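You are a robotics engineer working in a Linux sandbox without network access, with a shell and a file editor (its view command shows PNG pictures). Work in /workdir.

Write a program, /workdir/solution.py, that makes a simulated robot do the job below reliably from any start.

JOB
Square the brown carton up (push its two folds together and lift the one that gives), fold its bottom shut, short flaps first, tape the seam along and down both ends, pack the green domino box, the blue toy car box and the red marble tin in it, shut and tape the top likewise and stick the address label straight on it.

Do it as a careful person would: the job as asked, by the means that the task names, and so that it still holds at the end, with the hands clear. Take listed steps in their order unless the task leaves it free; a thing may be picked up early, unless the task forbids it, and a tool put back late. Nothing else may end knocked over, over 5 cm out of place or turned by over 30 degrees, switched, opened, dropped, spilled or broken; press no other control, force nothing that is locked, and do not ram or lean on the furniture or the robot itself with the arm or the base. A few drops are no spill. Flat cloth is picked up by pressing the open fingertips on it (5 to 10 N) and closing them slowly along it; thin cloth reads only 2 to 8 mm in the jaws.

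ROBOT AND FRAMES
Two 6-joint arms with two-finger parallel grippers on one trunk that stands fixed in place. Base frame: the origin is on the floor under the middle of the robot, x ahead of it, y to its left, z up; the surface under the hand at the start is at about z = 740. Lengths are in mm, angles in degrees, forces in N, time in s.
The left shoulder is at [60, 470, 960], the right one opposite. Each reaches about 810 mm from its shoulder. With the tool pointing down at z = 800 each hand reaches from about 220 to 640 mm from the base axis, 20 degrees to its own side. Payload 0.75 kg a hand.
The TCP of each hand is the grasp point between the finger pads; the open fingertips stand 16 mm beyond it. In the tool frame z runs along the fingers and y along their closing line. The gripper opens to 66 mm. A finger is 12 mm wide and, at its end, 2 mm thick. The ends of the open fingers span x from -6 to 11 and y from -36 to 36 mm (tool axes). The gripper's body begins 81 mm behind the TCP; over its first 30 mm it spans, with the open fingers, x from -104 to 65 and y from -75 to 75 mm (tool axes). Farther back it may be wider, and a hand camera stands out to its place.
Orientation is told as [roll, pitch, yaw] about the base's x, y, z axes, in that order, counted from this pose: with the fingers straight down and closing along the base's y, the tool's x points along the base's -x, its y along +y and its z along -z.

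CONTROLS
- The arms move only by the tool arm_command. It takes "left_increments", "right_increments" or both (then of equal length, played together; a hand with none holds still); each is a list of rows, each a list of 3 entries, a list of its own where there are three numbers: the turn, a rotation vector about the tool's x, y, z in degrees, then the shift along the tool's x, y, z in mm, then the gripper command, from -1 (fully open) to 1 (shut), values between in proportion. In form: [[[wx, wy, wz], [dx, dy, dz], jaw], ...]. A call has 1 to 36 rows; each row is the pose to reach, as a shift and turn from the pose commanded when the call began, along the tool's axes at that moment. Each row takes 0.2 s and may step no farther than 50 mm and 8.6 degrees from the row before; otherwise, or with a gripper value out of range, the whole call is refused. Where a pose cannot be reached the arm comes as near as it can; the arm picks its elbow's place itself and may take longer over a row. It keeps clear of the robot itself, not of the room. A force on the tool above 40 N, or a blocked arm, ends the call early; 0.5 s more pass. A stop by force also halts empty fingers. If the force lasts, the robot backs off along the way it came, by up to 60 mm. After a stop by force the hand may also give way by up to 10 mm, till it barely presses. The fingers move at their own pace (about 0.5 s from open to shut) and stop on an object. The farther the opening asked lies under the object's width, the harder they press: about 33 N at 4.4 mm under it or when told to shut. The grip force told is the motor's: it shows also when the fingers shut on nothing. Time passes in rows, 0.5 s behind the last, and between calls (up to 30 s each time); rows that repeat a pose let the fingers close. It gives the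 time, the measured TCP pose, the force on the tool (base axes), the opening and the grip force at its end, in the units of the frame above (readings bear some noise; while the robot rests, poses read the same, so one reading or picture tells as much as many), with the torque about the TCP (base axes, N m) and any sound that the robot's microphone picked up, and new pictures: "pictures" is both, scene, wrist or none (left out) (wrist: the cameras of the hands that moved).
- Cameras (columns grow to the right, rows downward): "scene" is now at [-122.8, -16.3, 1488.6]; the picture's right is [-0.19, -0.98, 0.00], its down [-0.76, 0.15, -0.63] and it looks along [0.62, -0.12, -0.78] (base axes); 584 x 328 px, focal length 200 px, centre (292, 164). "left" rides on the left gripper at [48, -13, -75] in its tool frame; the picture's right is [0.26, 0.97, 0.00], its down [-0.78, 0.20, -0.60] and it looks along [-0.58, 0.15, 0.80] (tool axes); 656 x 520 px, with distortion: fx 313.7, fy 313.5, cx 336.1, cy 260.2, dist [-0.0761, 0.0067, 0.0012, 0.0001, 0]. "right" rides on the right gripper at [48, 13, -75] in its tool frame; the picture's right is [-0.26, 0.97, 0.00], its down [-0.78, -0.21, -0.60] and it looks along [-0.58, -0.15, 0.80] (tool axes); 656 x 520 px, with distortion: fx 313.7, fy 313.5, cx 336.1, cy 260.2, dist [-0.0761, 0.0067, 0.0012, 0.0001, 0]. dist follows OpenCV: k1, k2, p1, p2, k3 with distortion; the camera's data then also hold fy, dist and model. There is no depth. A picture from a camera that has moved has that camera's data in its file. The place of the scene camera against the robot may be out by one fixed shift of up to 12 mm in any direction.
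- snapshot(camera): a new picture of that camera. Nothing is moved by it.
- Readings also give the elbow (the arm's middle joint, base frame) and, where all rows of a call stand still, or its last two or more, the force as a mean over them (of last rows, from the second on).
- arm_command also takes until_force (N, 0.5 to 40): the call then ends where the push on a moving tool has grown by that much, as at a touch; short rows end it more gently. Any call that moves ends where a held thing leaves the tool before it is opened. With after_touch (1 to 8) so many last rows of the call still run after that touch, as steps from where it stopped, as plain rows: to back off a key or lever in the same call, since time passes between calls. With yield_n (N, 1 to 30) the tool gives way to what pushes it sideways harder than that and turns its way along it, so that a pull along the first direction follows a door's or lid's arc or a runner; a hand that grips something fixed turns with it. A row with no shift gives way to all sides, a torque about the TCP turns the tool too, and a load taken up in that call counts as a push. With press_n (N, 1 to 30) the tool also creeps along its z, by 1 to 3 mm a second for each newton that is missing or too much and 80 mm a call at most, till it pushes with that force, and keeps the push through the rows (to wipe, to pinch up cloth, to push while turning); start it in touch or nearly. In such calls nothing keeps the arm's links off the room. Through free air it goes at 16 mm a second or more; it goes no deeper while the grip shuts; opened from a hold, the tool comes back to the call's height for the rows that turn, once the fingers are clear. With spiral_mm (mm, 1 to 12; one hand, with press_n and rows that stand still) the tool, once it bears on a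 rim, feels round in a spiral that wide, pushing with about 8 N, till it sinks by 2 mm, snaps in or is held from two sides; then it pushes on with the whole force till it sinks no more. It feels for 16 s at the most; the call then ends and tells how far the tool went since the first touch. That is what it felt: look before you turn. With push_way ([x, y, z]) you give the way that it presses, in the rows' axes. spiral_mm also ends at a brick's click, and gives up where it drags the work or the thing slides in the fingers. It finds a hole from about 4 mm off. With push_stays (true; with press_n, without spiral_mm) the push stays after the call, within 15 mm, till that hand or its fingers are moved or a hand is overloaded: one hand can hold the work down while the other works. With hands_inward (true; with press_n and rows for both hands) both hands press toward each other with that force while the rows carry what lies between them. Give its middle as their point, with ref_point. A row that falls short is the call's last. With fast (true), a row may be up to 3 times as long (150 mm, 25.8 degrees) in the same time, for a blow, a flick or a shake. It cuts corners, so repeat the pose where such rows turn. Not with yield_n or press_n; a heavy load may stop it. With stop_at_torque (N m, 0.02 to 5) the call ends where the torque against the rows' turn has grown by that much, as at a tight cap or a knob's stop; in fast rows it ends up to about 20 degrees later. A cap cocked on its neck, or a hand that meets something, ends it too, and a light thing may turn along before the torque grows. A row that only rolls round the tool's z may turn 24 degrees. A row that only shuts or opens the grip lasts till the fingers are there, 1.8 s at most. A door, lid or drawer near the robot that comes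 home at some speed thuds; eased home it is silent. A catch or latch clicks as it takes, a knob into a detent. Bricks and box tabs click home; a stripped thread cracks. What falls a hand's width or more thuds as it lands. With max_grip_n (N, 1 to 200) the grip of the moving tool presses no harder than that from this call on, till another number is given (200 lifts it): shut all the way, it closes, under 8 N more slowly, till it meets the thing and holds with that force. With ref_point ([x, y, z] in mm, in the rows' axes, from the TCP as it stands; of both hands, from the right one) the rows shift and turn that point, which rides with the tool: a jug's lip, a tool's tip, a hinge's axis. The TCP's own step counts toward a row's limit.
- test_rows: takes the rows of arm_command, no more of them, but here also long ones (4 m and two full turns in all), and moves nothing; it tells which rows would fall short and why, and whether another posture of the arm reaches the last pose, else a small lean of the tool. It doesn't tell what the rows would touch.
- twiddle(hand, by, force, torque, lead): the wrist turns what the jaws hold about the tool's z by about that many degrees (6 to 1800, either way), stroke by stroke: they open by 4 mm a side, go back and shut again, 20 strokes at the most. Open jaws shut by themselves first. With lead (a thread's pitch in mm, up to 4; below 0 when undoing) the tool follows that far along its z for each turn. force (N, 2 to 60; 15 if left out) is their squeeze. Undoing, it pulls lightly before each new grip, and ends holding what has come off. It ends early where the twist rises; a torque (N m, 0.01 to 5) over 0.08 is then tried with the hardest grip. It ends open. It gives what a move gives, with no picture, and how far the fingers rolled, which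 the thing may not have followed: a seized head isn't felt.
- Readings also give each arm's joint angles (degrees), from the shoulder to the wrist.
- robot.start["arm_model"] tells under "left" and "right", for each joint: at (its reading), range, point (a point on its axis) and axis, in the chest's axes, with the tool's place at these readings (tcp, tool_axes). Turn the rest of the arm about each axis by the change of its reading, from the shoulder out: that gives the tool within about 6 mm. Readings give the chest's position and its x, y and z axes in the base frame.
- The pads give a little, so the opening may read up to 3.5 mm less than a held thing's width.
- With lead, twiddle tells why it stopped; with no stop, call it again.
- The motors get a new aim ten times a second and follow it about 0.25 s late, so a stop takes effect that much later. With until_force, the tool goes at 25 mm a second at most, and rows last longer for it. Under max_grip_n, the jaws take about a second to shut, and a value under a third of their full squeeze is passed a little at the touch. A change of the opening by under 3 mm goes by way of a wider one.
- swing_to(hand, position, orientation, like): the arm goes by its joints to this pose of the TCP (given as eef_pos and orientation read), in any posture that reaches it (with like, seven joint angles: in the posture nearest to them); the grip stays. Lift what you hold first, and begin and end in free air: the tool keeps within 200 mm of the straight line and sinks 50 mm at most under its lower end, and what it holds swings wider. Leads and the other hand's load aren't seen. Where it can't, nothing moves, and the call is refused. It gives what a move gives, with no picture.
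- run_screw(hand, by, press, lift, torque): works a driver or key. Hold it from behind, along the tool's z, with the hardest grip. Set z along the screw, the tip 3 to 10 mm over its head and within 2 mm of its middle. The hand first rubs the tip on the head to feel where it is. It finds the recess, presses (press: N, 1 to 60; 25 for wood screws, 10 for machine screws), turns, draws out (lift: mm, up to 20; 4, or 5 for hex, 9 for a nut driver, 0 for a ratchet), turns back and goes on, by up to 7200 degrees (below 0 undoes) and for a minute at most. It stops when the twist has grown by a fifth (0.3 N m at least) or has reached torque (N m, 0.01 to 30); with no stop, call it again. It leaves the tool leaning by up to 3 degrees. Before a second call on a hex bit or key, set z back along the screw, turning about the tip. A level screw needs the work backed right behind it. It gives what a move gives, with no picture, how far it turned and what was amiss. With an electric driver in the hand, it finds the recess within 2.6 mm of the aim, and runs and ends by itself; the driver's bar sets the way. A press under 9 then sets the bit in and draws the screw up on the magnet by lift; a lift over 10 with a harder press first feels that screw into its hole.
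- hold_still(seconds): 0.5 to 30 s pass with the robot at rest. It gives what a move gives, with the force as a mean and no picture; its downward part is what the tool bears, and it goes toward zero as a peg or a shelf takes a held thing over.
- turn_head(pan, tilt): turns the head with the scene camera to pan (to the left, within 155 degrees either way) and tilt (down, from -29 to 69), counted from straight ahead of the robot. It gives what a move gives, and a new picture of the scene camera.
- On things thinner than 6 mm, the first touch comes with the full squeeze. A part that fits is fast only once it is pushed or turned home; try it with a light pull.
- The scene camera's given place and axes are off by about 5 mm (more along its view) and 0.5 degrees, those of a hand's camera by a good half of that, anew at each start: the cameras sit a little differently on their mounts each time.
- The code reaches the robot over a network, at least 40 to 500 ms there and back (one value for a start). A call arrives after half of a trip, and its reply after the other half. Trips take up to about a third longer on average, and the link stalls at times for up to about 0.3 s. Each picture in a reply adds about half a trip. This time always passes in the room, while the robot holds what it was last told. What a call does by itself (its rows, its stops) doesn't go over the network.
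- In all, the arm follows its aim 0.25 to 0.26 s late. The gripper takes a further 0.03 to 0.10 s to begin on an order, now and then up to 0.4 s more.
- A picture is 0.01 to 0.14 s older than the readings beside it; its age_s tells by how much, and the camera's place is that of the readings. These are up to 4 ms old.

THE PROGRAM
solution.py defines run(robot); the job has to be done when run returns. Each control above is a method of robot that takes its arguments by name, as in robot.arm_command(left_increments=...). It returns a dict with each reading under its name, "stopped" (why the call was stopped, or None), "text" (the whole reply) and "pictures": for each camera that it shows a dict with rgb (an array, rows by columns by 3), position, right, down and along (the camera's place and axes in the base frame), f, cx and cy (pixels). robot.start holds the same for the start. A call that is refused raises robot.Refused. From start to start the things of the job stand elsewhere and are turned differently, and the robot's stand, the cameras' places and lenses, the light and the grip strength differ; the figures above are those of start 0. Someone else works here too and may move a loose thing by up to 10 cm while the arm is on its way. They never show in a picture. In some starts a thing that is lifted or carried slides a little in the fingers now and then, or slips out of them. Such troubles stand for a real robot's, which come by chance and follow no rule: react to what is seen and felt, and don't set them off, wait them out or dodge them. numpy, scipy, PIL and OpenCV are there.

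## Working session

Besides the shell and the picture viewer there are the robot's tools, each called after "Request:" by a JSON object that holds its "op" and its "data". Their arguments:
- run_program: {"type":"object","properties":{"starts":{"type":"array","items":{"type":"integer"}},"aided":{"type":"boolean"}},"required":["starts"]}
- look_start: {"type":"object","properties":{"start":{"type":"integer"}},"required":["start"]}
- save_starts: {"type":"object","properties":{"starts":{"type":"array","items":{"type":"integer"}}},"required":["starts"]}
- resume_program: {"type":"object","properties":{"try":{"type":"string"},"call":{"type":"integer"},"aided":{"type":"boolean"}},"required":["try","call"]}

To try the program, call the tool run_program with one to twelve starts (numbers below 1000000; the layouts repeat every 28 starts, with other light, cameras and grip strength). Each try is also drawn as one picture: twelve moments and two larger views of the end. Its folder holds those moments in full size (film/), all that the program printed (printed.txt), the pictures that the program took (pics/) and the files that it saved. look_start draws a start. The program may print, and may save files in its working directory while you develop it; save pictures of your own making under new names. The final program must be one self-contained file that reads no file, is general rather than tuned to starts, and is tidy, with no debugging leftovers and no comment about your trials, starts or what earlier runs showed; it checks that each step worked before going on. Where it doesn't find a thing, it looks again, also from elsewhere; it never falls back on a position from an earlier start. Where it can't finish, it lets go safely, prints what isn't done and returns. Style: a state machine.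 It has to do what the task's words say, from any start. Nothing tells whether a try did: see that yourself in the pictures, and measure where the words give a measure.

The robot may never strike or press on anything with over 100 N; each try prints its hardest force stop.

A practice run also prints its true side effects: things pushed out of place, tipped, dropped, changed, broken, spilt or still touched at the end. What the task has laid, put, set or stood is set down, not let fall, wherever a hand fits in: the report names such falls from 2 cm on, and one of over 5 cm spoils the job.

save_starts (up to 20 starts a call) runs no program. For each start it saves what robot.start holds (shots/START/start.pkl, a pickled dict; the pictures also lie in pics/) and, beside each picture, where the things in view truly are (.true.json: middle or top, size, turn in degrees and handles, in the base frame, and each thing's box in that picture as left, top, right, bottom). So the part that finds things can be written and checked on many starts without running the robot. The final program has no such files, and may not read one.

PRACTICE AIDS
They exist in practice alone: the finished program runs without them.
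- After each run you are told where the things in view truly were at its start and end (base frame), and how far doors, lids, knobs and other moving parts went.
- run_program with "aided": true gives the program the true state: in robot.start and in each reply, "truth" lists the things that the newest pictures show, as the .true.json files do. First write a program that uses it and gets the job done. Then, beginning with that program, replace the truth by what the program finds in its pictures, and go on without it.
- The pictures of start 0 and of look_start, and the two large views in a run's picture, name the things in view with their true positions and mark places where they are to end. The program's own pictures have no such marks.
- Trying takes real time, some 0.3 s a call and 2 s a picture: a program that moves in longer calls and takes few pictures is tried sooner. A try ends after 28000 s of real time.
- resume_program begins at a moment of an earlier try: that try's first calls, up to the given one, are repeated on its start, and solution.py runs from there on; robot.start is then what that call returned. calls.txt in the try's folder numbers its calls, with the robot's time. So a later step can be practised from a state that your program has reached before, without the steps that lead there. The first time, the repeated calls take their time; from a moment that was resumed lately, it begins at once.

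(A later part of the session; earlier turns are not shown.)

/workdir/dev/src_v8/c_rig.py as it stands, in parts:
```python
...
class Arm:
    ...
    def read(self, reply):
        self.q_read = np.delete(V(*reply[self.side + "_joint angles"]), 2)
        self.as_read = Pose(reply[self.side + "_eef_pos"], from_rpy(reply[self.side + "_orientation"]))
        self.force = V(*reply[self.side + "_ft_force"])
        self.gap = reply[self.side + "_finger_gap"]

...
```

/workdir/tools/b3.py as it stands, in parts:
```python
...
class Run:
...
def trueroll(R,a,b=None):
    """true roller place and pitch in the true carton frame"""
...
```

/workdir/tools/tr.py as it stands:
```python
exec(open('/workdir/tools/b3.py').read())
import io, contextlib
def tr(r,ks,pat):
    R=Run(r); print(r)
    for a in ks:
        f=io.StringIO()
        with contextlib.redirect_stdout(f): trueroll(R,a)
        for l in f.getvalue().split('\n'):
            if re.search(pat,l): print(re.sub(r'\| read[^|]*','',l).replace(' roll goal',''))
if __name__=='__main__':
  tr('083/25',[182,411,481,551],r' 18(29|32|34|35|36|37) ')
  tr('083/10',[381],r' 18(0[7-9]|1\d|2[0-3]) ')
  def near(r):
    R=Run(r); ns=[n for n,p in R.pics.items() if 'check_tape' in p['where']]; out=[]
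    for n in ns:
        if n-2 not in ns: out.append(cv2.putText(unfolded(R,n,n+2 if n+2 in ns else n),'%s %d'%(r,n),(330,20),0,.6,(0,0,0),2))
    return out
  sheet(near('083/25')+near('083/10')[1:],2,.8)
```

Request:
{"op": "run_program", "data": {"starts": [100,112,113,114,115,116,117,118,119,120,121,122], "aided": true}}

```text
start 100: the program ran to its end; ended at 1892 s after 795 calls; force stops 0; side effects: none; picture: runs/089_start100/film.png
truly, at the start (base frame, mm): brown carton middle [505.0, -45.0, 742.0], turned -90.0 degrees; green domino box middle [483.0, 148.0, 758.0], turned -149.0 degrees; brown carton inside top [460.0, -45.0, 828.0], turned -90.0 degrees; blue toy car box middle [445.0, 292.0, 760.0], turned 25.0 degrees; red marble tin middle [356.0, -436.0, 766.0], turned 28.0 degrees; address label middle [623.0, 190.0, 815.0], turned -90.0 degrees; brown carton front bottom flap middle [411.0, -45.0, 742.0], turned to 0.0 degrees (shut 90.0, open 0.0); brown carton back bottom flap middle [411.0, -215.0, 752.0], turned to 0.0 degrees (shut 90.0, open 0.0); brown carton left bottom flap middle [415.0, -10.0, 749.0], turned to 0.0 degrees (shut 90.0, open 0.0); brown carton back wall middle [505.0, -215.0, 752.0], turned to 178.0 degrees (shut 90.0, open 0.0); brown carton left wall middle [505.0, -10.0, 749.0], turned to 2.0 degrees (shut 90.0, open 0.0); label feeder middle [656.0, 190.0, 777.0], turned -90.0 degrees; brown carton left top flap middle [595.0, -10.0, 749.0], turned to 0.0 degrees (shut 90.0, open 0.0); brown carton front top flap middle [599.0, -45.0, 742.0], turned to 0.0 degrees (shut 90.0, open 0.0); brown carton back top flap middle [599.0, -215.0, 752.0], turned to 0.0 degrees (shut 90.0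, open 0.0)
truly, at the end (base frame, mm): brown carton middle [356.0, -147.0, 792.0], turned 140.0 degrees; address label middle [391.0, -100.0, 845.0], turned -130.0 degrees; red tape gun middle [602.0, -458.0, 769.0], turned 11.0 degrees; brown carton left top flap middle [471.0, -131.0, 839.0], turned to 89.9 degrees (shut 90.0, open 0.0); brown carton left wall middle [504.0, -159.0, 792.0], turned to 89.1 degrees (shut 90.0, open 0.0); brown carton front top flap middle [384.0, -114.0, 843.0], turned to 90.2 degrees (shut 90.0, open 0.0)
truly, parts that move: brown carton front bottom flap turns from 90 (shut) to 0 (open) degrees: 0 at the start, 0 to 90.6 on the way, 90.2 at the end; brown carton back bottom flap turns from 90 (shut) to 0 (open) degrees: 0 at the start, 0 to 90.4 on the way, 90 at the end; brown carton left bottom flap turns from 90 (shut) to 0 (open) degrees: 0 at the start, 0 to 155.1 on the way, 89.8 at the end; brown carton back wall turns from 90 (shut) to 0 (open) degrees: 178 at the start, 45 to 178 on the way, 90.9 at the end; brown carton left wall turns from 90 (shut) to 0 (open) degrees: 2 at the start, 2 to 135 on the way, 89.1 at the end; brown carton left top flap turns from 90 (shut) to 0 (open) degrees: 0 at the start, 0 to 157.5 on the way, 89.9 at the end; brown carton front top flap turns from 90 (shut) to 0 (open) degrees: 0 at the start, -0.5 to 90.3 on the way, 90.2 at the end; brown carton back top flap turns from 90 (shut) to 0 (open) degrees: 0 at the start, -3.3 to 90.3 on the way, 90 at the end

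start 112: the program ran to its end; ended at 1109 s after 484 calls; force stops 0; side effects: none; picture: runs/089_start112/film.png
truly, at the start (base frame, mm): brown carton middle [419.0, -63.0, 742.0], turned -74.0 degrees; green domino box middle [451.0, 163.0, 758.0], turned 131.0 degrees; brown carton inside top [376.0, -76.0, 828.0], turned -74.0 degrees; blue toy car box middle [504.0, 304.0, 760.0], turned 11.0 degrees; red marble tin middle [321.0, -396.0, 766.0], turned -101.0 degrees; address label middle [606.0, 181.0, 815.0], turned -103.0 degrees; brown carton left wall middle [409.0, -30.0, 749.0], turned to 2.0 degrees (shut 90.0, open 0.0); brown carton left top flap middle [496.0, -4.0, 749.0], turned to 0.0 degrees (shut 90.0, open 0.0); brown carton front bottom flap middle [329.0, -90.0, 742.0], turned to 0.0 degrees (shut 90.0, open 0.0); brown carton left bottom flap middle [323.0, -55.0, 749.0], turned to 0.0 degrees (shut 90.0, open 0.0); brown carton back bottom flap middle [377.0, -253.0, 752.0], turned to 0.0 degrees (shut 90.0, open 0.0); label feeder middle [638.0, 174.0, 777.0], turned -103.0 degrees; brown carton front top flap middle [509.0, -37.0, 742.0], turned to 0.0 degrees (shut 90.0, open 0.0); brown carton back wall middle [467.0, -226.0, 752.0], turned to 178.0 degrees (shut 90.0, open 0.0); brown carton back top flap middle [557.0, -200.0, 752.0], turned to 0.0 degrees (shut 90.0, open 0.0)
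truly, at the end (base frame, mm): brown carton middle [332.0, -137.0, 792.0], turned 140.0 degrees; address label middle [366.0, -90.0, 845.0], turned -131.0 degrees; red tape gun middle [562.0, -448.0, 769.0], turned -2.0 degrees; brown carton left top flap middle [448.0, -121.0, 839.0], turned to 90.0 degrees (shut 90.0, open 0.0); brown carton left wall middle [481.0, -148.0, 792.0], turned to 89.8 degrees (shut 90.0, open 0.0); brown carton front top flap middle [360.0, -104.0, 843.0], turned to 90.2 degrees (shut 90.0, open 0.0)
truly, parts that move: brown carton left wall turns from 90 (shut) to 0 (open) degrees: 2 at the start, 2 to 135 on the way, 89.8 at the end; brown carton left top flap turns from 90 (shut) to 0 (open) degrees: 0 at the start, 0 to 159.3 on the way, 90 at the end; brown carton front bottom flap turns from 90 (shut) to 0 (open) degrees: 0 at the start, 0 to 91 on the way, 90.3 at the end; brown carton left bottom flap turns from 90 (shut) to 0 (open) degrees: 0 at the start, 0 to 155.5 on the way, 89.8 at the end; brown carton back bottom flap turns from 90 (shut) to 0 (open) degrees: 0 at the start, 0 to 90.7 on the way, 90 at the end; brown carton front top flap turns from 90 (shut) to 0 (open) degrees: 0 at the start, 0 to 90.3 on the way, 90.2 at the end; brown carton back wall turns from 90 (shut) to 0 (open) degrees: 178 at the start, 45 to 178 on the way, 90.2 at the end; brown carton back top flap turns from 90 (shut) to 0 (open) degrees: 0 at the start, -2.7 to 90.3 on the way, 90 at the end

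start 113: the program ran to its end; ended at 1225 s after 503 calls; force stops 1, the hardest at 40 N; side effects: none; picture: runs/089_start113/film.png
truly, at the start (base frame, mm): green domino box middle [450.0, 150.0, 758.0], turned -3.0 degrees; brown carton inside top [460.0, -45.0, 828.0], turned -90.0 degrees; blue toy car box middle [471.0, 270.0, 760.0], turned -179.0 degrees; red marble tin middle [410.0, -420.0, 766.0], turned -90.0 degrees; address label middle [623.0, 190.0, 815.0], turned -90.0 degrees; brown carton back bottom flap middle [411.0, -215.0, 752.0], turned to 0.0 degrees (shut 90.0, open 0.0); brown carton front bottom flap middle [411.0, -45.0, 742.0], turned to 0.0 degrees (shut 90.0, open 0.0); brown carton left bottom flap middle [415.0, -10.0, 749.0], turned to 0.0 degrees (shut 90.0, open 0.0); brown carton back wall middle [505.0, -215.0, 752.0], turned to 178.0 degrees (shut 90.0, open 0.0); brown carton left wall middle [505.0, -10.0, 749.0], turned to 2.0 degrees (shut 90.0, open 0.0); brown carton back top flap middle [599.0, -215.0, 752.0], turned to 0.0 degrees (shut 90.0, open 0.0); brown carton front top flap middle [599.0, -45.0, 742.0], turned to 0.0 degrees (shut 90.0, open 0.0); brown carton left top flap middle [595.0, -10.0, 749.0], turned to 0.0 degrees (shut 90.0, open 0.0)
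truly, at the end (base frame, mm): brown carton middle [351.0, -152.0, 792.0], turned 138.0 degrees; address label middle [391.0, -106.0, 845.0], turned -131.0 degrees; red tape gun middle [571.0, -464.0, 769.0], turned 10.0 degrees; brown carton left top flap middle [467.0, -139.0, 839.0], turned to 90.0 degrees (shut 90.0, open 0.0); brown carton left wall middle [500.0, -167.0, 792.0], turned to 89.3 degrees (shut 90.0, open 0.0); brown carton front top flap middle [380.0, -119.0, 843.0], turned to 90.2 degrees (shut 90.0, open 0.0); label feeder middle [656.0, 190.0, 777.0], turned -90.0 degrees
truly, parts that move: brown carton back bottom flap turns from 90 (shut) to 0 (open) degrees: 0 at the start, 0 to 90.5 on the way, 90.1 at the end; brown carton front bottom flap turns from 90 (shut) to 0 (open) degrees: 0 at the start, 0 to 90.7 on the way, 90.2 at the end; brown carton left bottom flap turns from 90 (shut) to 0 (open) degrees: 0 at the start, 0 to 156.1 on the way, 89.8 at the end; brown carton back wall turns from 90 (shut) to 0 (open) degrees: 178 at the start, 45 to 178 on the way, 90.7 at the end; brown carton left wall turns from 90 (shut) to 0 (open) degrees: 2 at the start, 2 to 135 on the way, 89.3 at the end; brown carton back top flap turns from 90 (shut) to 0 (open) degrees: 0 at the start, -3.3 to 90.3 on the way, 90 at the end; brown carton front top flap turns from 90 (shut) to 0 (open) degrees: 0 at the start, -0.7 to 90.3 on the way, 90.2 at the end; brown carton left top flap turns from 90 (shut) to 0 (open) degrees: 0 at the start, 0 to 158.4 on the way, 90 at the end

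start 114: the program ran to its end; ended at 1160 s after 482 calls; force stops 0; side effects: none; picture: runs/089_start114/film.png
truly, at the start (base frame, mm): brown carton middle [471.0, -91.0, 742.0], turned -100.0 degrees; green domino box middle [453.0, 155.0, 758.0], turned -131.0 degrees; brown carton inside top [427.0, -83.0, 828.0], turned -100.0 degrees; blue toy car box middle [424.0, 312.0, 760.0], turned -47.0 degrees; red marble tin middle [330.0, -479.0, 766.0], turned 57.0 degrees; address label middle [619.0, 177.0, 815.0], turned -74.0 degrees; brown carton back bottom flap middle [348.0, -242.0, 752.0], turned to 0.0 degrees (shut 90.0, open 0.0); brown carton front bottom flap middle [379.0, -75.0, 742.0], turned to 0.0 degrees (shut 90.0, open 0.0); brown carton left bottom flap middle [389.0, -41.0, 749.0], turned to 0.0 degrees (shut 90.0, open 0.0); brown carton back wall middle [441.0, -258.0, 752.0], turned to 178.0 degrees (shut 90.0, open 0.0); brown carton left wall middle [477.0, -57.0, 749.0], turned to 2.0 degrees (shut 90.0, open 0.0); brown carton back top flap middle [533.0, -275.0, 752.0], turned to 0.0 degrees (shut 90.0, open 0.0); brown carton front top flap middle [563.0, -108.0, 742.0], turned to 0.0 degrees (shut 90.0, open 0.0); brown carton left top flap middle [566.0, -73.0, 749.0], turned to 0.0 degrees (shut 90.0, open 0.0); label feeder middle [651.0, 187.0, 777.0], turned -74.0 degrees
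truly, at the end (base frame, mm): brown carton middle [328.0, -150.0, 792.0], turned 138.0 degrees; address label middle [365.0, -104.0, 845.0], turned -131.0 degrees; red tape gun middle [576.0, -456.0, 769.0], turned 24.0 degrees; brown carton left top flap middle [443.0, -137.0, 839.0], turned to 89.9 degrees (shut 90.0, open 0.0); brown carton left wall middle [476.0, -165.0, 792.0], turned to 88.8 degrees (shut 90.0, open 0.0); brown carton front top flap middle [357.0, -118.0, 843.0], turned to 90.2 degrees (shut 90.0, open 0.0); label feeder middle [651.0, 187.0, 777.0], turned -74.0 degrees
truly, parts that move: brown carton back bottom flap turns from 90 (shut) to 0 (open) degrees: 0 at the start, 0 to 90.7 on the way, 90 at the end; brown carton front bottom flap turns from 90 (shut) to 0 (open) degrees: 0 at the start, 0 to 91 on the way, 90.3 at the end; brown carton left bottom flap turns from 90 (shut) to 0 (open) degrees: 0 at the start, 0 to 162.4 on the way, 89.8 at the end; brown carton back wall turns from 90 (shut) to 0 (open) degrees: 178 at the start, 45 to 178 on the way, 91.2 at the end; brown carton left wall turns from 90 (shut) to 0 (open) degrees: 2 at the start, 2 to 135 on the way, 88.8 at the end; brown carton back top flap turns from 90 (shut) to 0 (open) degrees: 0 at the start, -2.4 to 90.3 on the way, 90 at the end; brown carton front top flap turns from 90 (shut) to 0 (open) degrees: 0 at the start, 0 to 90.3 on the way, 90.2 at the end; brown carton left top flap turns from 90 (shut) to 0 (open) degrees: 0 at the start, 0 to 157.5 on the way, 89.9 at the end

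start 115: the program ran to its end; ended at 1300 s after 559 calls; force stops 0; side effects: none; picture: runs/089_start115/film.png
truly, at the start (base frame, mm): brown carton middle [428.0, -24.0, 742.0], turned -80.0 degrees; green domino box middle [480.0, 151.0, 758.0], turned -5.0 degrees; brown carton inside top [384.0, -32.0, 828.0], turned -80.0 degrees; blue toy car box middle [446.0, 323.0, 760.0], turned 109.0 degrees; red marble tin middle [402.0, -407.0, 766.0], turned -79.0 degrees; address label middle [624.0, 171.0, 815.0], turned -98.0 degrees; brown carton left bottom flap middle [333.0, -5.0, 749.0], turned to 0.0 degrees (shut 90.0, open 0.0); brown carton left wall middle [422.0, 10.0, 749.0], turned to 2.0 degrees (shut 90.0, open 0.0); brown carton front bottom flap middle [335.0, -40.0, 742.0], turned to 0.0 degrees (shut 90.0, open 0.0); brown carton left top flap middle [510.0, 26.0, 749.0], turned to 0.0 degrees (shut 90.0, open 0.0); brown carton back bottom flap middle [365.0, -208.0, 752.0], turned to 0.0 degrees (shut 90.0, open 0.0); brown carton front top flap middle [520.0, -8.0, 742.0], turned to 0.0 degrees (shut 90.0, open 0.0); brown carton back wall middle [457.0, -192.0, 752.0], turned to 178.0 degrees (shut 90.0, open 0.0); label feeder middle [656.0, 167.0, 777.0], turned -98.0 degrees; brown carton back top flap middle [550.0, -175.0, 752.0], turned to 0.0 degrees (shut 90.0, open 0.0)
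truly, at the end (base frame, mm): brown carton middle [352.0, -144.0, 792.0], turned 139.0 degrees; address label middle [388.0, -99.0, 845.0], turned -131.0 degrees; red tape gun middle [649.0, -409.0, 769.0], turned 18.0 degrees; brown carton left top flap middle [469.0, -130.0, 839.0], turned to 90.1 degrees (shut 90.0, open 0.0); brown carton left wall middle [501.0, -158.0, 792.0], turned to 89.9 degrees (shut 90.0, open 0.0); brown carton front top flap middle [381.0, -111.0, 843.0], turned to 90.2 degrees (shut 90.0, open 0.0)
truly, parts that move: brown carton left bottom flap turns from 90 (shut) to 0 (open) degrees: 0 at the start, 0 to 154 on the way, 89.8 at the end; brown carton left wall turns from 90 (shut) to 0 (open) degrees: 2 at the start, 2 to 135 on the way, 89.9 at the end; brown carton front bottom flap turns from 90 (shut) to 0 (open) degrees: 0 at the start, 0 to 90.9 on the way, 90.3 at the end; brown carton left top flap turns from 90 (shut) to 0 (open) degrees: 0 at the start, 0 to 159.3 on the way, 90.1 at the end; brown carton back bottom flap turns from 90 (shut) to 0 (open) degrees: 0 at the start, 0 to 90.9 on the way, 90.1 at the end; brown carton front top flap turns from 90 (shut) to 0 (open) degrees: 0 at the start, -0.2 to 90.4 on the way, 90.2 at the end; brown carton back wall turns from 90 (shut) to 0 (open) degrees: 178 at the start, 45 to 178 on the way, 90.1 at the end; brown carton back top flap turns from 90 (shut) to 0 (open) degrees: 0 at the start, -2.6 to 90.3 on the way, 90 at the end

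start 116: the program ran to its end; ended at 1181 s after 484 calls; force stops 0; side effects: none; picture: runs/089_start116/film.png
truly, at the start (base frame, mm): brown carton middle [505.0, -45.0, 742.0], turned -90.0 degrees; green domino box middle [498.0, 168.0, 758.0], turned -170.0 degrees; brown carton inside top [460.0, -45.0, 828.0], turned -90.0 degrees; blue toy car box middle [498.0, 311.0, 760.0], turned 17.0 degrees; red marble tin middle [410.0, -420.0, 766.0], turned -90.0 degrees; address label middle [623.0, 190.0, 815.0], turned -90.0 degrees; brown carton left bottom flap middle [415.0, -10.0, 749.0], turned to 0.0 degrees (shut 90.0, open 0.0); brown carton back bottom flap middle [411.0, -215.0, 752.0], turned to 0.0 degrees (shut 90.0, open 0.0); brown carton front bottom flap middle [411.0, -45.0, 742.0], turned to 0.0 degrees (shut 90.0, open 0.0); brown carton left wall middle [505.0, -10.0, 749.0], turned to 2.0 degrees (shut 90.0, open 0.0); brown carton back wall middle [505.0, -215.0, 752.0], turned to 178.0 degrees (shut 90.0, open 0.0); brown carton left top flap middle [595.0, -10.0, 749.0], turned to 0.0 degrees (shut 90.0, open 0.0); label feeder middle [656.0, 190.0, 777.0], turned -90.0 degrees; brown carton back top flap middle [599.0, -215.0, 752.0], turned to 0.0 degrees (shut 90.0, open 0.0); brown carton front top flap middle [599.0, -45.0, 742.0], turned to 0.0 degrees (shut 90.0, open 0.0)
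truly, at the end (base frame, mm): brown carton middle [350.0, -143.0, 792.0], turned 140.0 degrees; address label middle [383.0, -94.0, 845.0], turned -129.0 degrees; red tape gun middle [574.0, -463.0, 769.0], turned 10.0 degrees; brown carton left top flap middle [464.0, -127.0, 838.0], turned to 91.8 degrees (shut 90.0, open 0.0); brown carton left wall middle [497.0, -154.0, 792.0], turned to 88.5 degrees (shut 90.0, open 0.0); brown carton front top flap middle [378.0, -110.0, 843.0], turned to 90.2 degrees (shut 90.0, open 0.0)
truly, parts that move: brown carton left bottom flap turns from 90 (shut) to 0 (open) degrees: 0 at the start, 0 to 170.3 on the way, 89.8 at the end; brown carton back bottom flap turns from 90 (shut) to 0 (open) degrees: 0 at the start, 0 to 90.5 on the way, 90 at the end; brown carton front bottom flap turns from 90 (shut) to 0 (open) degrees: 0 at the start, 0 to 90.7 on the way, 90.2 at the end; brown carton left wall turns from 90 (shut) to 0 (open) degrees: 2 at the start, 2 to 135 on the way, 88.5 at the end; brown carton back wall turns from 90 (shut) to 0 (open) degrees: 178 at the start, 45 to 178 on the way, 91.5 at the end; brown carton left top flap turns from 90 (shut) to 0 (open) degrees: 0 at the start, 0 to 160.1 on the way, 91.8 at the end; brown carton back top flap turns from 90 (shut) to 0 (open) degrees: 0 at the start, -3 to 90.3 on the way, 90 at the end; brown carton front top flap turns from 90 (shut) to 0 (open) degrees: 0 at the start, -0.6 to 90.4 on the way, 90.2 at the end

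start 117: the program ran to its end; ended at 1252 s after 482 calls; force stops 0; side effects: none; picture: runs/089_start117/film.png
truly, at the start (base frame, mm): brown carton middle [415.0, -71.0, 742.0], turned -104.0 degrees; green domino box middle [364.0, 148.0, 758.0], turned -13.0 degrees; brown carton inside top [372.0, -60.0, 828.0], turned -104.0 degrees; blue toy car box middle [412.0, 276.0, 760.0], turned 46.0 degrees; red marble tin middle [280.0, -436.0, 766.0], turned 13.0 degrees; address label middle [583.0, 155.0, 815.0], turned -67.0 degrees; brown carton back bottom flap middle [283.0, -213.0, 752.0], turned to 0.0 degrees (shut 90.0, open 0.0); brown carton back wall middle [375.0, -236.0, 752.0], turned to 178.0 degrees (shut 90.0, open 0.0); brown carton front bottom flap middle [324.0, -48.0, 742.0], turned to 0.0 degrees (shut 90.0, open 0.0); brown carton left bottom flap middle [336.0, -15.0, 749.0], turned to 0.0 degrees (shut 90.0, open 0.0); brown carton back top flap middle [466.0, -258.0, 752.0], turned to 0.0 degrees (shut 90.0, open 0.0); brown carton left wall middle [423.0, -37.0, 749.0], turned to 2.0 degrees (shut 90.0, open 0.0); brown carton front top flap middle [506.0, -93.0, 742.0], turned to 0.0 degrees (shut 90.0, open 0.0); brown carton left top flap middle [511.0, -58.0, 749.0], turned to 0.0 degrees (shut 90.0, open 0.0); label feeder middle [613.0, 168.0, 777.0], turned -67.0 degrees
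truly, at the end (base frame, mm): brown carton middle [341.0, -140.0, 792.0], turned 140.0 degrees; address label middle [374.0, -90.0, 845.0], turned -129.0 degrees; red tape gun middle [510.0, -451.0, 769.0], turned 9.0 degrees; brown carton left top flap middle [455.0, -125.0, 839.0], turned to 90.4 degrees (shut 90.0, open 0.0); brown carton left wall middle [489.0, -152.0, 792.0], turned to 88.9 degrees (shut 90.0, open 0.0); brown carton front top flap middle [369.0, -107.0, 843.0], turned to 90.2 degrees (shut 90.0, open 0.0)
truly, parts that move: brown carton back bottom flap turns from 90 (shut) to 0 (open) degrees: 0 at the start, 0 to 90.6 on the way, 90 at the end; brown carton back wall turns from 90 (shut) to 0 (open) degrees: 178 at the start, 45 to 178 on the way, 91.1 at the end; brown carton front bottom flap turns from 90 (shut) to 0 (open) degrees: 0 at the start, 0 to 90.8 on the way, 90.2 at the end; brown carton left bottom flap turns from 90 (shut) to 0 (open) degrees: 0 at the start, 0 to 154.2 on the way, 89.8 at the end; brown carton back top flap turns from 90 (shut) to 0 (open) degrees: 0 at the start, -3.6 to 90.3 on the way, 90.2 at the end; brown carton left wall turns from 90 (shut) to 0 (open) degrees: 2 at the start, 2 to 135 on the way, 88.9 at the end; brown carton front top flap turns from 90 (shut) to 0 (open) degrees: 0 at the start, -0.3 to 90.3 on the way, 90.2 at the end; brown carton left top flap turns from 90 (shut) to 0 (open) degrees: 0 at the start, 0 to 159.7 on the way, 90.4 at the end

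start 118: the program ran to its end; ended at 1165 s after 496 calls; force stops 0; side effects: none; picture: runs/089_start118/film.png
truly, at the start (base frame, mm): brown carton middle [505.0, -45.0, 742.0], turned -90.0 degrees; green domino box middle [533.0, 184.0, 758.0], turned 86.0 degrees; brown carton inside top [460.0, -45.0, 828.0], turned -90.0 degrees; blue toy car box middle [426.0, 251.0, 760.0], turned 177.0 degrees; red marble tin middle [410.0, -420.0, 766.0], turned -90.0 degrees; address label middle [623.0, 190.0, 815.0], turned -90.0 degrees; brown carton back bottom flap middle [411.0, -215.0, 752.0], turned to 0.0 degrees (shut 90.0, open 0.0); brown carton front bottom flap middle [411.0, -45.0, 742.0], turned to 0.0 degrees (shut 90.0, open 0.0); brown carton left bottom flap middle [415.0, -10.0, 749.0], turned to 0.0 degrees (shut 90.0, open 0.0); brown carton back wall middle [505.0, -215.0, 752.0], turned to 178.0 degrees (shut 90.0, open 0.0); brown carton left wall middle [505.0, -10.0, 749.0], turned to 2.0 degrees (shut 90.0, open 0.0); brown carton back top flap middle [599.0, -215.0, 752.0], turned to 0.0 degrees (shut 90.0, open 0.0); label feeder middle [656.0, 190.0, 777.0], turned -90.0 degrees; brown carton front top flap middle [599.0, -45.0, 742.0], turned to 0.0 degrees (shut 90.0, open 0.0); brown carton left top flap middle [595.0, -10.0, 749.0], turned to 0.0 degrees (shut 90.0, open 0.0)
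truly, at the end (base frame, mm): brown carton middle [353.0, -145.0, 792.0], turned 139.0 degrees; address label middle [388.0, -100.0, 845.0], turned -130.0 degrees; red tape gun middle [577.0, -465.0, 769.0], turned 10.0 degrees; brown carton left top flap middle [470.0, -130.0, 839.0], turned to 89.9 degrees (shut 90.0, open 0.0); brown carton left wall middle [502.0, -158.0, 792.0], turned to 89.8 degrees (shut 90.0, open 0.0); brown carton front top flap middle [382.0, -112.0, 843.0], turned to 90.2 degrees (shut 90.0, open 0.0)
truly, parts that move: brown carton back bottom flap turns from 90 (shut) to 0 (open) degrees: 0 at the start, 0 to 90.8 on the way, 90.1 at the end; brown carton front bottom flap turns from 90 (shut) to 0 (open) degrees: 0 at the start, 0 to 90.8 on the way, 90.3 at the end; brown carton left bottom flap turns from 90 (shut) to 0 (open) degrees: 0 at the start, 0 to 147.8 on the way, 89.8 at the end; brown carton back wall turns from 90 (shut) to 0 (open) degrees: 178 at the start, 45 to 178 on the way, 90.2 at the end; brown carton left wall turns from 90 (shut) to 0 (open) degrees: 2 at the start, 2 to 135 on the way, 89.8 at the end; brown carton back top flap turns from 90 (shut) to 0 (open) degrees: 0 at the start, -4.8 to 90.3 on the way, 90 at the end; brown carton front top flap turns from 90 (shut) to 0 (open) degrees: 0 at the start, -0.5 to 90.3 on the way, 90.2 at the end; brown carton left top flap turns from 90 (shut) to 0 (open) degrees: 0 at the start, 0 to 158.7 on the way, 89.9 at the end

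start 119: the program ran to its end; ended at 1139 s after 479 calls; force stops 0; side effects: none; picture: runs/089_start119/film.png
truly, at the start (base frame, mm): brown carton middle [426.0, -65.0, 742.0], turned -90.0 degrees; green domino box middle [370.0, 183.0, 758.0], turned 28.0 degrees; brown carton inside top [381.0, -65.0, 828.0], turned -90.0 degrees; blue toy car box middle [471.0, 357.0, 760.0], turned -71.0 degrees; red marble tin middle [294.0, -446.0, 766.0], turned -81.0 degrees; address label middle [579.0, 170.0, 815.0], turned -119.0 degrees; brown carton back wall middle [425.0, -235.0, 752.0], turned to 178.0 degrees (shut 90.0, open 0.0); brown carton back bottom flap middle [332.0, -234.0, 752.0], turned to 0.0 degrees (shut 90.0, open 0.0); brown carton front bottom flap middle [332.0, -65.0, 742.0], turned to 0.0 degrees (shut 90.0, open 0.0); brown carton left wall middle [426.0, -30.0, 749.0], turned to 2.0 degrees (shut 90.0, open 0.0); brown carton left bottom flap middle [336.0, -29.0, 749.0], turned to 0.0 degrees (shut 90.0, open 0.0); brown carton back top flap middle [519.0, -235.0, 752.0], turned to 0.0 degrees (shut 90.0, open 0.0); brown carton front top flap middle [520.0, -65.0, 742.0], turned to 0.0 degrees (shut 90.0, open 0.0); brown carton left top flap middle [516.0, -30.0, 749.0], turned to 0.0 degrees (shut 90.0, open 0.0); label feeder middle [607.0, 154.0, 777.0], turned -119.0 degrees; red tape gun middle [521.0, -446.0, 769.0], turned -10.0 degrees
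truly, at the end (base frame, mm): brown carton middle [331.0, -141.0, 792.0], turned 139.0 degrees; address label middle [367.0, -96.0, 845.0], turned -131.0 degrees; red tape gun middle [530.0, -460.0, 769.0], turned -27.0 degrees; brown carton left top flap middle [445.0, -127.0, 838.0], turned to 91.5 degrees (shut 90.0, open 0.0); brown carton left wall middle [478.0, -155.0, 792.0], turned to 88.9 degrees (shut 90.0, open 0.0); brown carton front top flap middle [359.0, -109.0, 843.0], turned to 90.2 degrees (shut 90.0, open 0.0)
truly, parts that move: brown carton back wall turns from 90 (shut) to 0 (open) degrees: 178 at the start, 45 to 178 on the way, 91.1 at the end; brown carton back bottom flap turns from 90 (shut) to 0 (open) degrees: 0 at the start, 0 to 90.6 on the way, 90 at the end; brown carton front bottom flap turns from 90 (shut) to 0 (open) degrees: 0 at the start, 0 to 90.9 on the way, 90.2 at the end; brown carton left wall turns from 90 (shut) to 0 (open) degrees: 2 at the start, 2 to 135 on the way, 88.9 at the end; brown carton left bottom flap turns from 90 (shut) to 0 (open) degrees: 0 at the start, 0 to 156.1 on the way, 89.8 at the end; brown carton back top flap turns from 90 (shut) to 0 (open) degrees: 0 at the start, -2.8 to 90.3 on the way, 90 at the end; brown carton front top flap turns from 90 (shut) to 0 (open) degrees: 0 at the start, -0.1 to 90.4 on the way, 90.2 at the end; brown carton left top flap turns from 90 (shut) to 0 (open) degrees: 0 at the start, 0 to 159.9 on the way, 91.5 at the end

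start 120: the program ran to its end; ended at 1096 s after 475 calls; force stops 0; side effects: none; picture: runs/089_start120/film.png
truly, at the start (base frame, mm): brown carton middle [384.0, -123.0, 742.0], turned -91.0 degrees; green domino box middle [378.0, 278.0, 758.0], turned -40.0 degrees; brown carton inside top [339.0, -123.0, 828.0], turned -91.0 degrees; blue toy car box middle [327.0, 170.0, 760.0], turned -7.0 degrees; red marble tin middle [260.0, -470.0, 766.0], turned -90.0 degrees; address label middle [473.0, 140.0, 815.0], turned -90.0 degrees; brown carton back wall middle [382.0, -293.0, 752.0], turned to 178.0 degrees (shut 90.0, open 0.0); brown carton back top flap middle [476.0, -294.0, 752.0], turned to 0.0 degrees (shut 90.0, open 0.0); brown carton back bottom flap middle [289.0, -292.0, 752.0], turned to 0.0 degrees (shut 90.0, open 0.0); label feeder middle [506.0, 140.0, 777.0], turned -90.0 degrees; brown carton left wall middle [384.0, -88.0, 749.0], turned to 2.0 degrees (shut 90.0, open 0.0); brown carton front top flap middle [478.0, -124.0, 742.0], turned to 0.0 degrees (shut 90.0, open 0.0); brown carton left bottom flap middle [294.0, -87.0, 749.0], turned to 0.0 degrees (shut 90.0, open 0.0); brown carton front bottom flap middle [290.0, -123.0, 742.0], turned to 0.0 degrees (shut 90.0, open 0.0); brown carton left top flap middle [474.0, -89.0, 749.0], turned to 0.0 degrees (shut 90.0, open 0.0); red tape gun middle [419.0, -516.0, 769.0], turned 10.0 degrees
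truly, at the end (base frame, mm): brown carton middle [331.0, -145.0, 792.0], turned 139.0 degrees; address label middle [366.0, -96.0, 845.0], turned -129.0 degrees; red tape gun middle [426.0, -514.0, 769.0], turned 11.0 degrees; brown carton left top flap middle [445.0, -130.0, 838.0], turned to 90.9 degrees (shut 90.0, open 0.0); brown carton left wall middle [479.0, -158.0, 792.0], turned to 88.5 degrees (shut 90.0, open 0.0); brown carton front top flap middle [360.0, -112.0, 843.0], turned to 90.2 degrees (shut 90.0, open 0.0); label feeder middle [506.0, 140.0, 777.0], turned -90.0 degrees
truly, parts that move: brown carton back wall turns from 90 (shut) to 0 (open) degrees: 178 at the start, 45 to 178 on the way, 91.5 at the end; brown carton back top flap turns from 90 (shut) to 0 (open) degrees: 0 at the start, -2.5 to 90.3 on the way, 90 at the end; brown carton back bottom flap turns from 90 (shut) to 0 (open) degrees: 0 at the start, 0 to 90.5 on the way, 90 at the end; brown carton left wall turns from 90 (shut) to 0 (open) degrees: 2 at the start, 2 to 135 on the way, 88.5 at the end; brown carton front top flap turns from 90 (shut) to 0 (open) degrees: 0 at the start, -0.2 to 90.3 on the way, 90.2 at the end; brown carton left bottom flap turns from 90 (shut) to 0 (open) degrees: 0 at the start, 0 to 168.4 on the way, 89.8 at the end; brown carton front bottom flap turns from 90 (shut) to 0 (open) degrees: 0 at the start, 0 to 90.7 on the way, 90.2 at the end; brown carton left top flap turns from 90 (shut) to 0 (open) degrees: 0 at the start, 0 to 160.5 on the way, 90.9 at the end

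start 121: the program ran to its end; ended at 1217 s after 490 calls; force stops 0; side effects: none; picture: runs/089_start121/film.png
truly, at the start (base frame, mm): brown carton middle [447.0, -61.0, 742.0], turned -94.0 degrees; green domino box middle [351.0, 197.0, 758.0], turned -163.0 degrees; brown carton inside top [402.0, -58.0, 828.0], turned -94.0 degrees; blue toy car box middle [372.0, 326.0, 760.0], turned 128.0 degrees; red marble tin middle [360.0, -420.0, 766.0], turned -90.0 degrees; address label middle [573.0, 190.0, 815.0], turned -90.0 degrees; brown carton back bottom flap middle [342.0, -224.0, 752.0], turned to 0.0 degrees (shut 90.0, open 0.0); brown carton front bottom flap middle [353.0, -54.0, 742.0], turned to 0.0 degrees (shut 90.0, open 0.0); brown carton back wall middle [436.0, -230.0, 752.0], turned to 178.0 degrees (shut 90.0, open 0.0); brown carton left bottom flap middle [360.0, -20.0, 749.0], turned to 0.0 degrees (shut 90.0, open 0.0); brown carton left wall middle [449.0, -26.0, 749.0], turned to 2.0 degrees (shut 90.0, open 0.0); brown carton back top flap middle [529.0, -236.0, 752.0], turned to 0.0 degrees (shut 90.0, open 0.0); brown carton front top flap middle [541.0, -67.0, 742.0], turned to 0.0 degrees (shut 90.0, open 0.0); brown carton left top flap middle [539.0, -32.0, 749.0], turned to 0.0 degrees (shut 90.0, open 0.0); label feeder middle [606.0, 190.0, 777.0], turned -90.0 degrees
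truly, at the end (base frame, mm): brown carton middle [323.0, -151.0, 792.0], turned 139.0 degrees; address label middle [359.0, -104.0, 845.0], turned -130.0 degrees; red tape gun middle [523.0, -465.0, 769.0], turned 11.0 degrees; brown carton left top flap middle [439.0, -136.0, 837.0], turned to 93.2 degrees (shut 90.0, open 0.0); brown carton left wall middle [472.0, -164.0, 792.0], turned to 89.6 degrees (shut 90.0, open 0.0); brown carton front top flap middle [352.0, -118.0, 843.0], turned to 90.3 degrees (shut 90.0, open 0.0); label feeder middle [606.0, 190.0, 777.0], turned -90.0 degrees
truly, parts that move: brown carton back bottom flap turns from 90 (shut) to 0 (open) degrees: 0 at the start, 0 to 91 on the way, 90 at the end; brown carton front bottom flap turns from 90 (shut) to 0 (open) degrees: 0 at the start, 0 to 91.2 on the way, 90.3 at the end; brown carton back wall turns from 90 (shut) to 0 (open) degrees: 178 at the start, 45 to 178 on the way, 90.4 at the end; brown carton left bottom flap turns from 90 (shut) to 0 (open) degrees: 0 at the start, 0 to 172 on the way, 89.8 at the end; brown carton left wall turns from 90 (shut) to 0 (open) degrees: 2 at the start, 2 to 135 on the way, 89.6 at the end; brown carton back top flap turns from 90 (shut) to 0 (open) degrees: 0 at the start, -2.2 to 90.3 on the way, 90 at the end; brown carton front top flap turns from 90 (shut) to 0 (open) degrees: 0 at the start, -0.6 to 90.6 on the way, 90.3 at the end; brown carton left top flap turns from 90 (shut) to 0 (open) degrees: 0 at the start, 0 to 163.1 on the way, 93.2 at the end

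start 122: the program ran to its end; ended at 1209 s after 472 calls; force stops 0; side effects: none; picture: runs/089_start122/film.png
truly, at the start (base frame, mm): brown carton middle [450.0, -21.0, 742.0], turned -95.0 degrees; green domino box middle [392.0, 210.0, 758.0], turned 27.0 degrees; brown carton inside top [406.0, -18.0, 828.0], turned -95.0 degrees; blue toy car box middle [395.0, 387.0, 760.0], turned -131.0 degrees; red marble tin middle [406.0, -409.0, 766.0], turned -88.0 degrees; address label middle [605.0, 184.0, 815.0], turned -65.0 degrees; brown carton back bottom flap middle [343.0, -183.0, 752.0], turned to 0.0 degrees (shut 90.0, open 0.0); brown carton front bottom flap middle [356.0, -14.0, 742.0], turned to 0.0 degrees (shut 90.0, open 0.0); brown carton left bottom flap middle [363.0, 21.0, 749.0], turned to 0.0 degrees (shut 90.0, open 0.0); brown carton back wall middle [437.0, -191.0, 752.0], turned to 178.0 degrees (shut 90.0, open 0.0); brown carton left wall middle [453.0, 14.0, 749.0], turned to 2.0 degrees (shut 90.0, open 0.0); brown carton back top flap middle [530.0, -198.0, 752.0], turned to 0.0 degrees (shut 90.0, open 0.0); brown carton front top flap middle [544.0, -29.0, 742.0], turned to 0.0 degrees (shut 90.0, open 0.0); brown carton left top flap middle [542.0, 7.0, 749.0], turned to 0.0 degrees (shut 90.0, open 0.0); label feeder middle [635.0, 198.0, 777.0], turned -65.0 degrees
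truly, at the end (base frame, mm): brown carton middle [331.0, -147.0, 792.0], turned 139.0 degrees; address label middle [364.0, -100.0, 845.0], turned -130.0 degrees; red tape gun middle [634.0, -414.0, 769.0], turned 17.0 degrees; brown carton left top flap middle [445.0, -133.0, 839.0], turned to 90.0 degrees (shut 90.0, open 0.0); brown carton left wall middle [478.0, -160.0, 792.0], turned to 88.0 degrees (shut 90.0, open 0.0); brown carton front top flap middle [360.0, -115.0, 843.0], turned to 90.2 degrees (shut 90.0, open 0.0); label feeder middle [635.0, 198.0, 777.0], turned -65.0 degrees
truly, parts that move: brown carton back bottom flap turns from 90 (shut) to 0 (open) degrees: 0 at the start, 0 to 90.4 on the way, 90.1 at the end; brown carton front bottom flap turns from 90 (shut) to 0 (open) degrees: 0 at the start, 0 to 90.4 on the way, 90.2 at the end; brown carton left bottom flap turns from 90 (shut) to 0 (open) degrees: 0 at the start, 0 to 154.1 on the way, 89.8 at the end; brown carton back wall turns from 90 (shut) to 0 (open) degrees: 178 at the start, 45 to 178 on the way, 92 at the end; brown carton left wall turns from 90 (shut) to 0 (open) degrees: 2 at the start, 2 to 135 on the way, 88 at the end; brown carton back top flap turns from 90 (shut) to 0 (open) degrees: 0 at the start, -3 to 90.3 on the way, 90.1 at the end; brown carton front top flap turns from 90 (shut) to 0 (open) degrees: 0 at the start, -0.2 to 90.3 on the way, 90.2 at the end; brown carton left top flap turns from 90 (shut) to 0 (open) degrees: 0 at the start, 0 to 163.2 on the way, 90 at the end
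```

```bash
cd /workdir && tools/sum 089 && cat > /tmp/t1.py <<'E'
s=open('/workdir/tools/tr.py').read(); exec(s[:s.index("if __name__")])
import io,contextlib
r='089/100'; R=Run(r)
ks=[int(m) for m in re.findall(r'#(\d+) t\d+ == tape',open('/workdir/runs/089_start100/printed.txt').read())]
for a in ks[:2]:
    f=io.StringIO()
    with contextlib.redirect_stdout(f): trueroll(R,a)
    print(r,a); print('\n'.join(l.replace(' roll goal','') for l in f.getvalue().split('\n')[3:] if 'hold' not in l and 'put_' not in l))
E
python3 /tmp/t1.py
```

```text
100: lo sq94 up fb fs hs g T204 s24 s41 ct BAD24 hs g T280 s41 ct to P346 P377 P405 ft435 hs g T492 s14 s24 s40 ct BAD24 hs g T567 s14 s24 s40 ct BAD24 hs g T640 s24 s40 ct BAD24 hs g T714 s14 s40 ct L762 cl DONE lab [ -3 -30 105] 1/0 end795
112: lo sq71 up fb fs hs g T184 s42 ct to P250 P279 P310 ft341 hs g T401 s41 ct L448 cl DONE lab [ -4 -29 105] -1/0 end484
113: lo sq81 up fb fs hs g T185 s41 ct to P251 P282 P312 ft342 hs <<hold_shut: stopped in row 3 (left hand): the force on the tool passed its limit at 40 N (the readings are from>> REC384 hs g T422 s41 ct L467 cl DONE lab [  0 -27 105] 1/0 end503
114: lo sq70 up fb fs hs g T186 s42 ct to P251 P279 (moved toy 284) P317 ft345 hs g T404 s41 ct L448 cl DONE lab [ -3 -30 105] 0/0 end482
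115: lo sq94 up fb fs hs g T200 s41 ct to P264 P294 P323 ft352 hs g T409 s14 s40 ct BAD13 hs g T479 s14 s41 ct L525 cl DONE lab [ -3 -30 105] 0/0 end559
116: lo sq72 up fb fs hs g T186 s41 ct to P252 P284 P314 ft342 hs g T401 s14 s40 s41 ct L447 cl DONE lab [ -7 -29 105] 1/0 end484
117: lo sq68 up fb fs hs g T174 s41 ct to P241 P280 P311 ft339 hs g T400 s14 s40 s41 ct L448 cl DONE lab [ -7 -28 105] 1/0 end482
118: lo sq81 up fb fs hs g T187 s41 ct to P253 P297 P325 ft353 hs g T412 s40 s41 ct L462 cl DONE lab [ -3 -30 105] 1/0 end496
119: lo sq72 up fb fs hs g T181 s41 ct to P247 P280 P311 ft339 hs g T397 s40 ct L443 cl DONE lab [ -2 -30 105] 0/0 end479
120: lo sq72 up fb fs hs g T181 s41 ct to P244 P275 P306 ft336 hs g T394 s14 s41 ct L442 cl DONE lab [ -5 -27 105] 2/0 end475
121: lo sq70 up fb fs hs g T186 s41 ct to P253 P285 P318 ft348 hs g T411 s41 ct L456 cl DONE lab [ -4 -29 105] 1/0 end490
122: lo sq72 up fb fs hs g T178 s41 ct to P242 P273 P306 ft335 hs g T392 s41 s42 ct L439 cl DONE lab [ -6 -31 105] 1/0 end472
089/100 204
208 1906 move goal 155 0 -25 130 | read 157 0 -27 | true 156 -2 -26 131 ax -3 1 | F -7 -7 -5 g21.9
209 1909 149 0 -37 135 | read 152 0 -39 | true 150 -3 -36 136 ax -2 0 | F -4 -2 -3 g21.9
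210 1910 sett goal 149 0 -37 135 | read 150 0 -39 | true 149 -4 -36 137 ax -2 0 | F 0 0 -5 g21.9
211 1910 sett goal 149 0 -37 135 | read 148 1 -38 | true 147 -2 -35 137 ax -2 0 | F 2 1 -5 g21.9
212 1912 135 0 -37 135 | read 137 1 -39 | true 137 -3 -39 136 ax -2 0 | F 10 8 -5 g21.9
213 1913 135 0 -37 135 | read 129 2 -39 | true 137 -4 -52 130 ax 1 -1 | F 11 6 -5 g23.3 rip
214 1914 129 0 0 135 | read 123 2 -1 | true 138 -10 -20 126 ax 4 -1 | F 5 1 -8 g23.9
215 1922 126 0 14 135 | read 122 2 15 | true 137 -9 -3 126 ax 3 -1 | F 8 5 -4 g23.9
216 1922 126 0 20 135 | read 117 3 24 | true 122 0 14 132 ax 0 -2 | F 1 0 -9 g23.0
217 1923 117 0 14 118 | read 111 1 15 | true 111 9 11 119 ax -1 -3 | F 7 8 -2 g22.1
218 1924 111 0 13 110 | read 103 0 14 | true 100 10 12 113 ax -3 -2 | F 6 6 4 g22.1 snap, rip
219 1929 80 0 12 100 | read 71 -1 11 | true 65 4 11 105 ax -4 -0 | F 5 7 4 g22.3 rip, rip
220 1930 28 0 11 95 | read 19 -1 11 | true 12 3 11 100 ax -2 -1 | F 4 6 6 g22.4 rip, rip
225 1932 -60 0 11 78 | read -61 0 13 | true -59 -7 10 78 ax -1 1 | F 2 -4 6 g22.0 rip, rip, rip
226 1933 -145 5 11 66 | read -151 -3 -10 | true -153 -8 -14 69 ax 0 3 | F 5 -7 -7 g21.9 rip, rip, rip
227 1936 -147 5 0 10 | read -148 4 -5 | true -143 0 -8 13 ax -0 -0 | F 7 -7 -3 g21.9
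228 1938 -135 5 -3 10 | read -124 6 -10 | true -135 -13 -35 22 ax -9 -3 | F -12 8 -6 g24.4 rip
229 1939 -135 5 -18 16 | read -122 5 -25 | true -137 -16 -51 28 ax -11 -2 | F -11 8 -6 g24.2
230 1940 -122 0 -33 21 | read -110 0 -41 | true -138 -22 -73 38 ax -14 -1 | F -12 7 -6 g25.4
231 1941 -122 0 -42 40 | read -108 1 -44 | true -146 -22 -66 57 ax -13 3 | F -9 6 -3 g25.4 snap
232 1942 -122 0 -49 56 | read -116 2 -43 | true -158 -21 -53 73 ax -11 5 | F -10 6 0 g25.4
233 1943 -159 5 -45 55 | read -161 3 -47 | true -180 1 -57 64 ax -1 0 | F 6 -6 -5 g24.1
234 1946 move goal -169 5 60 55 | read -171 5 58 | true -192 2 48 65 ax 0 0 | F 6 -7 -8 g24.0
235 1947 pres goal -169 5 60 55 | read -172 5 58 | true -189 3 48 64 ax -0 -0 | F 5 -6 -8 g24.0
236 1948 move goal -169 5 60 55 | read -172 5 58 | true -189 3 48 64 ax -0 -0 | F 5 -7 -7 g24.0

089/100 280
284 1906 move goal 155 0 -25 130 | read 156 0 -28 | true 156 -6 -27 131 ax -2 0 | F -8 -7 -5 g22.1
285 1909 149 0 -37 135 | read 151 1 -38 | true 150 -4 -36 135 ax -2 -0 | F -2 0 -1 g22.1
286 1910 sett goal 149 0 -37 135 | read 149 -2 -40 | true 149 -6 -38 136 ax -3 1 | F 6 5 -4 g22.1
287 1910 sett goal 149 0 -37 135 | read 148 0 -39 | true 146 -5 -35 137 ax -3 1 | F -5 -3 -6 g22.1
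288 1912 135 0 -37 135 | read 138 0 -39 | true 137 -6 -36 136 ax -2 -0 | F 11 7 -6 g22.1
289 1913 135 0 -37 135 | read 131 1 -40 | true 137 -7 -49 131 ax 0 -1 | F 13 8 -5 g22.8 rip
290 1914 131 0 0 135 | read 126 2 -3 | true 137 -1 -18 127 ax -1 -1 | F 6 1 -8 g23.7 rip
291 1922 128 0 13 135 | read 122 2 18 | true 135 -2 0 127 ax -1 -1 | F 6 4 -4 g23.7 rip
292 1922 128 0 19 135 | read 118 3 24 | true 123 2 13 132 ax -2 -1 | F 2 0 -7 g22.7
293 1923 117 0 15 118 | read 111 1 14 | true 108 8 13 119 ax -1 -2 | F 7 8 -3 g22.1
294 1924 111 0 13 110 | read 102 -1 13 | true 99 4 12 113 ax -1 -2 | F 6 7 3 g22.1 rip
295 1929 80 0 11 100 | read 72 -1 11 | true 67 2 11 104 ax -3 0 | F 4 6 5 g22.1 rip, rip
296 1930 28 0 11 95 | read 21 -1 11 | true 15 3 11 99 ax -4 0 | F 3 6 6 g22.1 rip, rip
301 1932 -60 0 11 78 | read -60 1 12 | true -59 -3 10 78 ax -1 1 | F 3 -4 6 g22.0 rip, rip, rip
302 1933 -145 5 11 66 | read -152 -3 -9 | true -154 -14 -9 68 ax -1 6 | F 4 -7 -6 g22.0 rip, rip, rip
303 1936 -147 5 0 14 | read -151 5 -4 | true -149 -4 -6 17 ax -4 1 | F 8 -7 -3 g22.0
304 1937 sett goal -147 5 0 14 | read -149 6 2 | true -147 -5 1 15 ax -4 1 | F -3 2 -5 g22.0
305 1938 -135 5 -3 14 | read -132 8 3 | true -133 -5 -3 18 ax -5 -1 | F -17 9 -2 g22.7 rip
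306 1939 -135 5 -18 20 | read -119 6 -23 | true -136 -15 -43 31 ax -12 0 | F -11 8 -6 g23.8
307 1940 -119 0 -33 25 | read -104 0 -39 | true -137 -29 -67 41 ax -18 1 | F -11 7 -6 g25.5
308 1941 -119 0 -42 40 | read -105 1 -43 | true -147 -27 -63 57 ax -17 5 | F -9 7 -4 g25.5 snap
309 1942 -119 0 -49 56 | read -113 3 -43 | true -157 -26 -51 73 ax -15 8 | F -10 7 1 g25.4
310 1943 -159 5 -45 55 | read -163 3 -48 | true -169 8 -55 60 ax 2 0 | F 7 -7 -5 g22.6
311 1946 move goal -169 5 60 55 | read -169 5 58 | true -176 10 52 60 ax 3 0 | F 6 -7 -8 g22.6
312 1947 pres goal -169 5 60 55 | read -170 4 58 | true -176 9 51 60 ax 2 0 | F 5 -6 -7 g22.6
313 1948 move goal -169 5 60 55 | read -171 4 58 | true -178 10 51 60 ax 2 0 | F 4 -7 -7 g22.6
```

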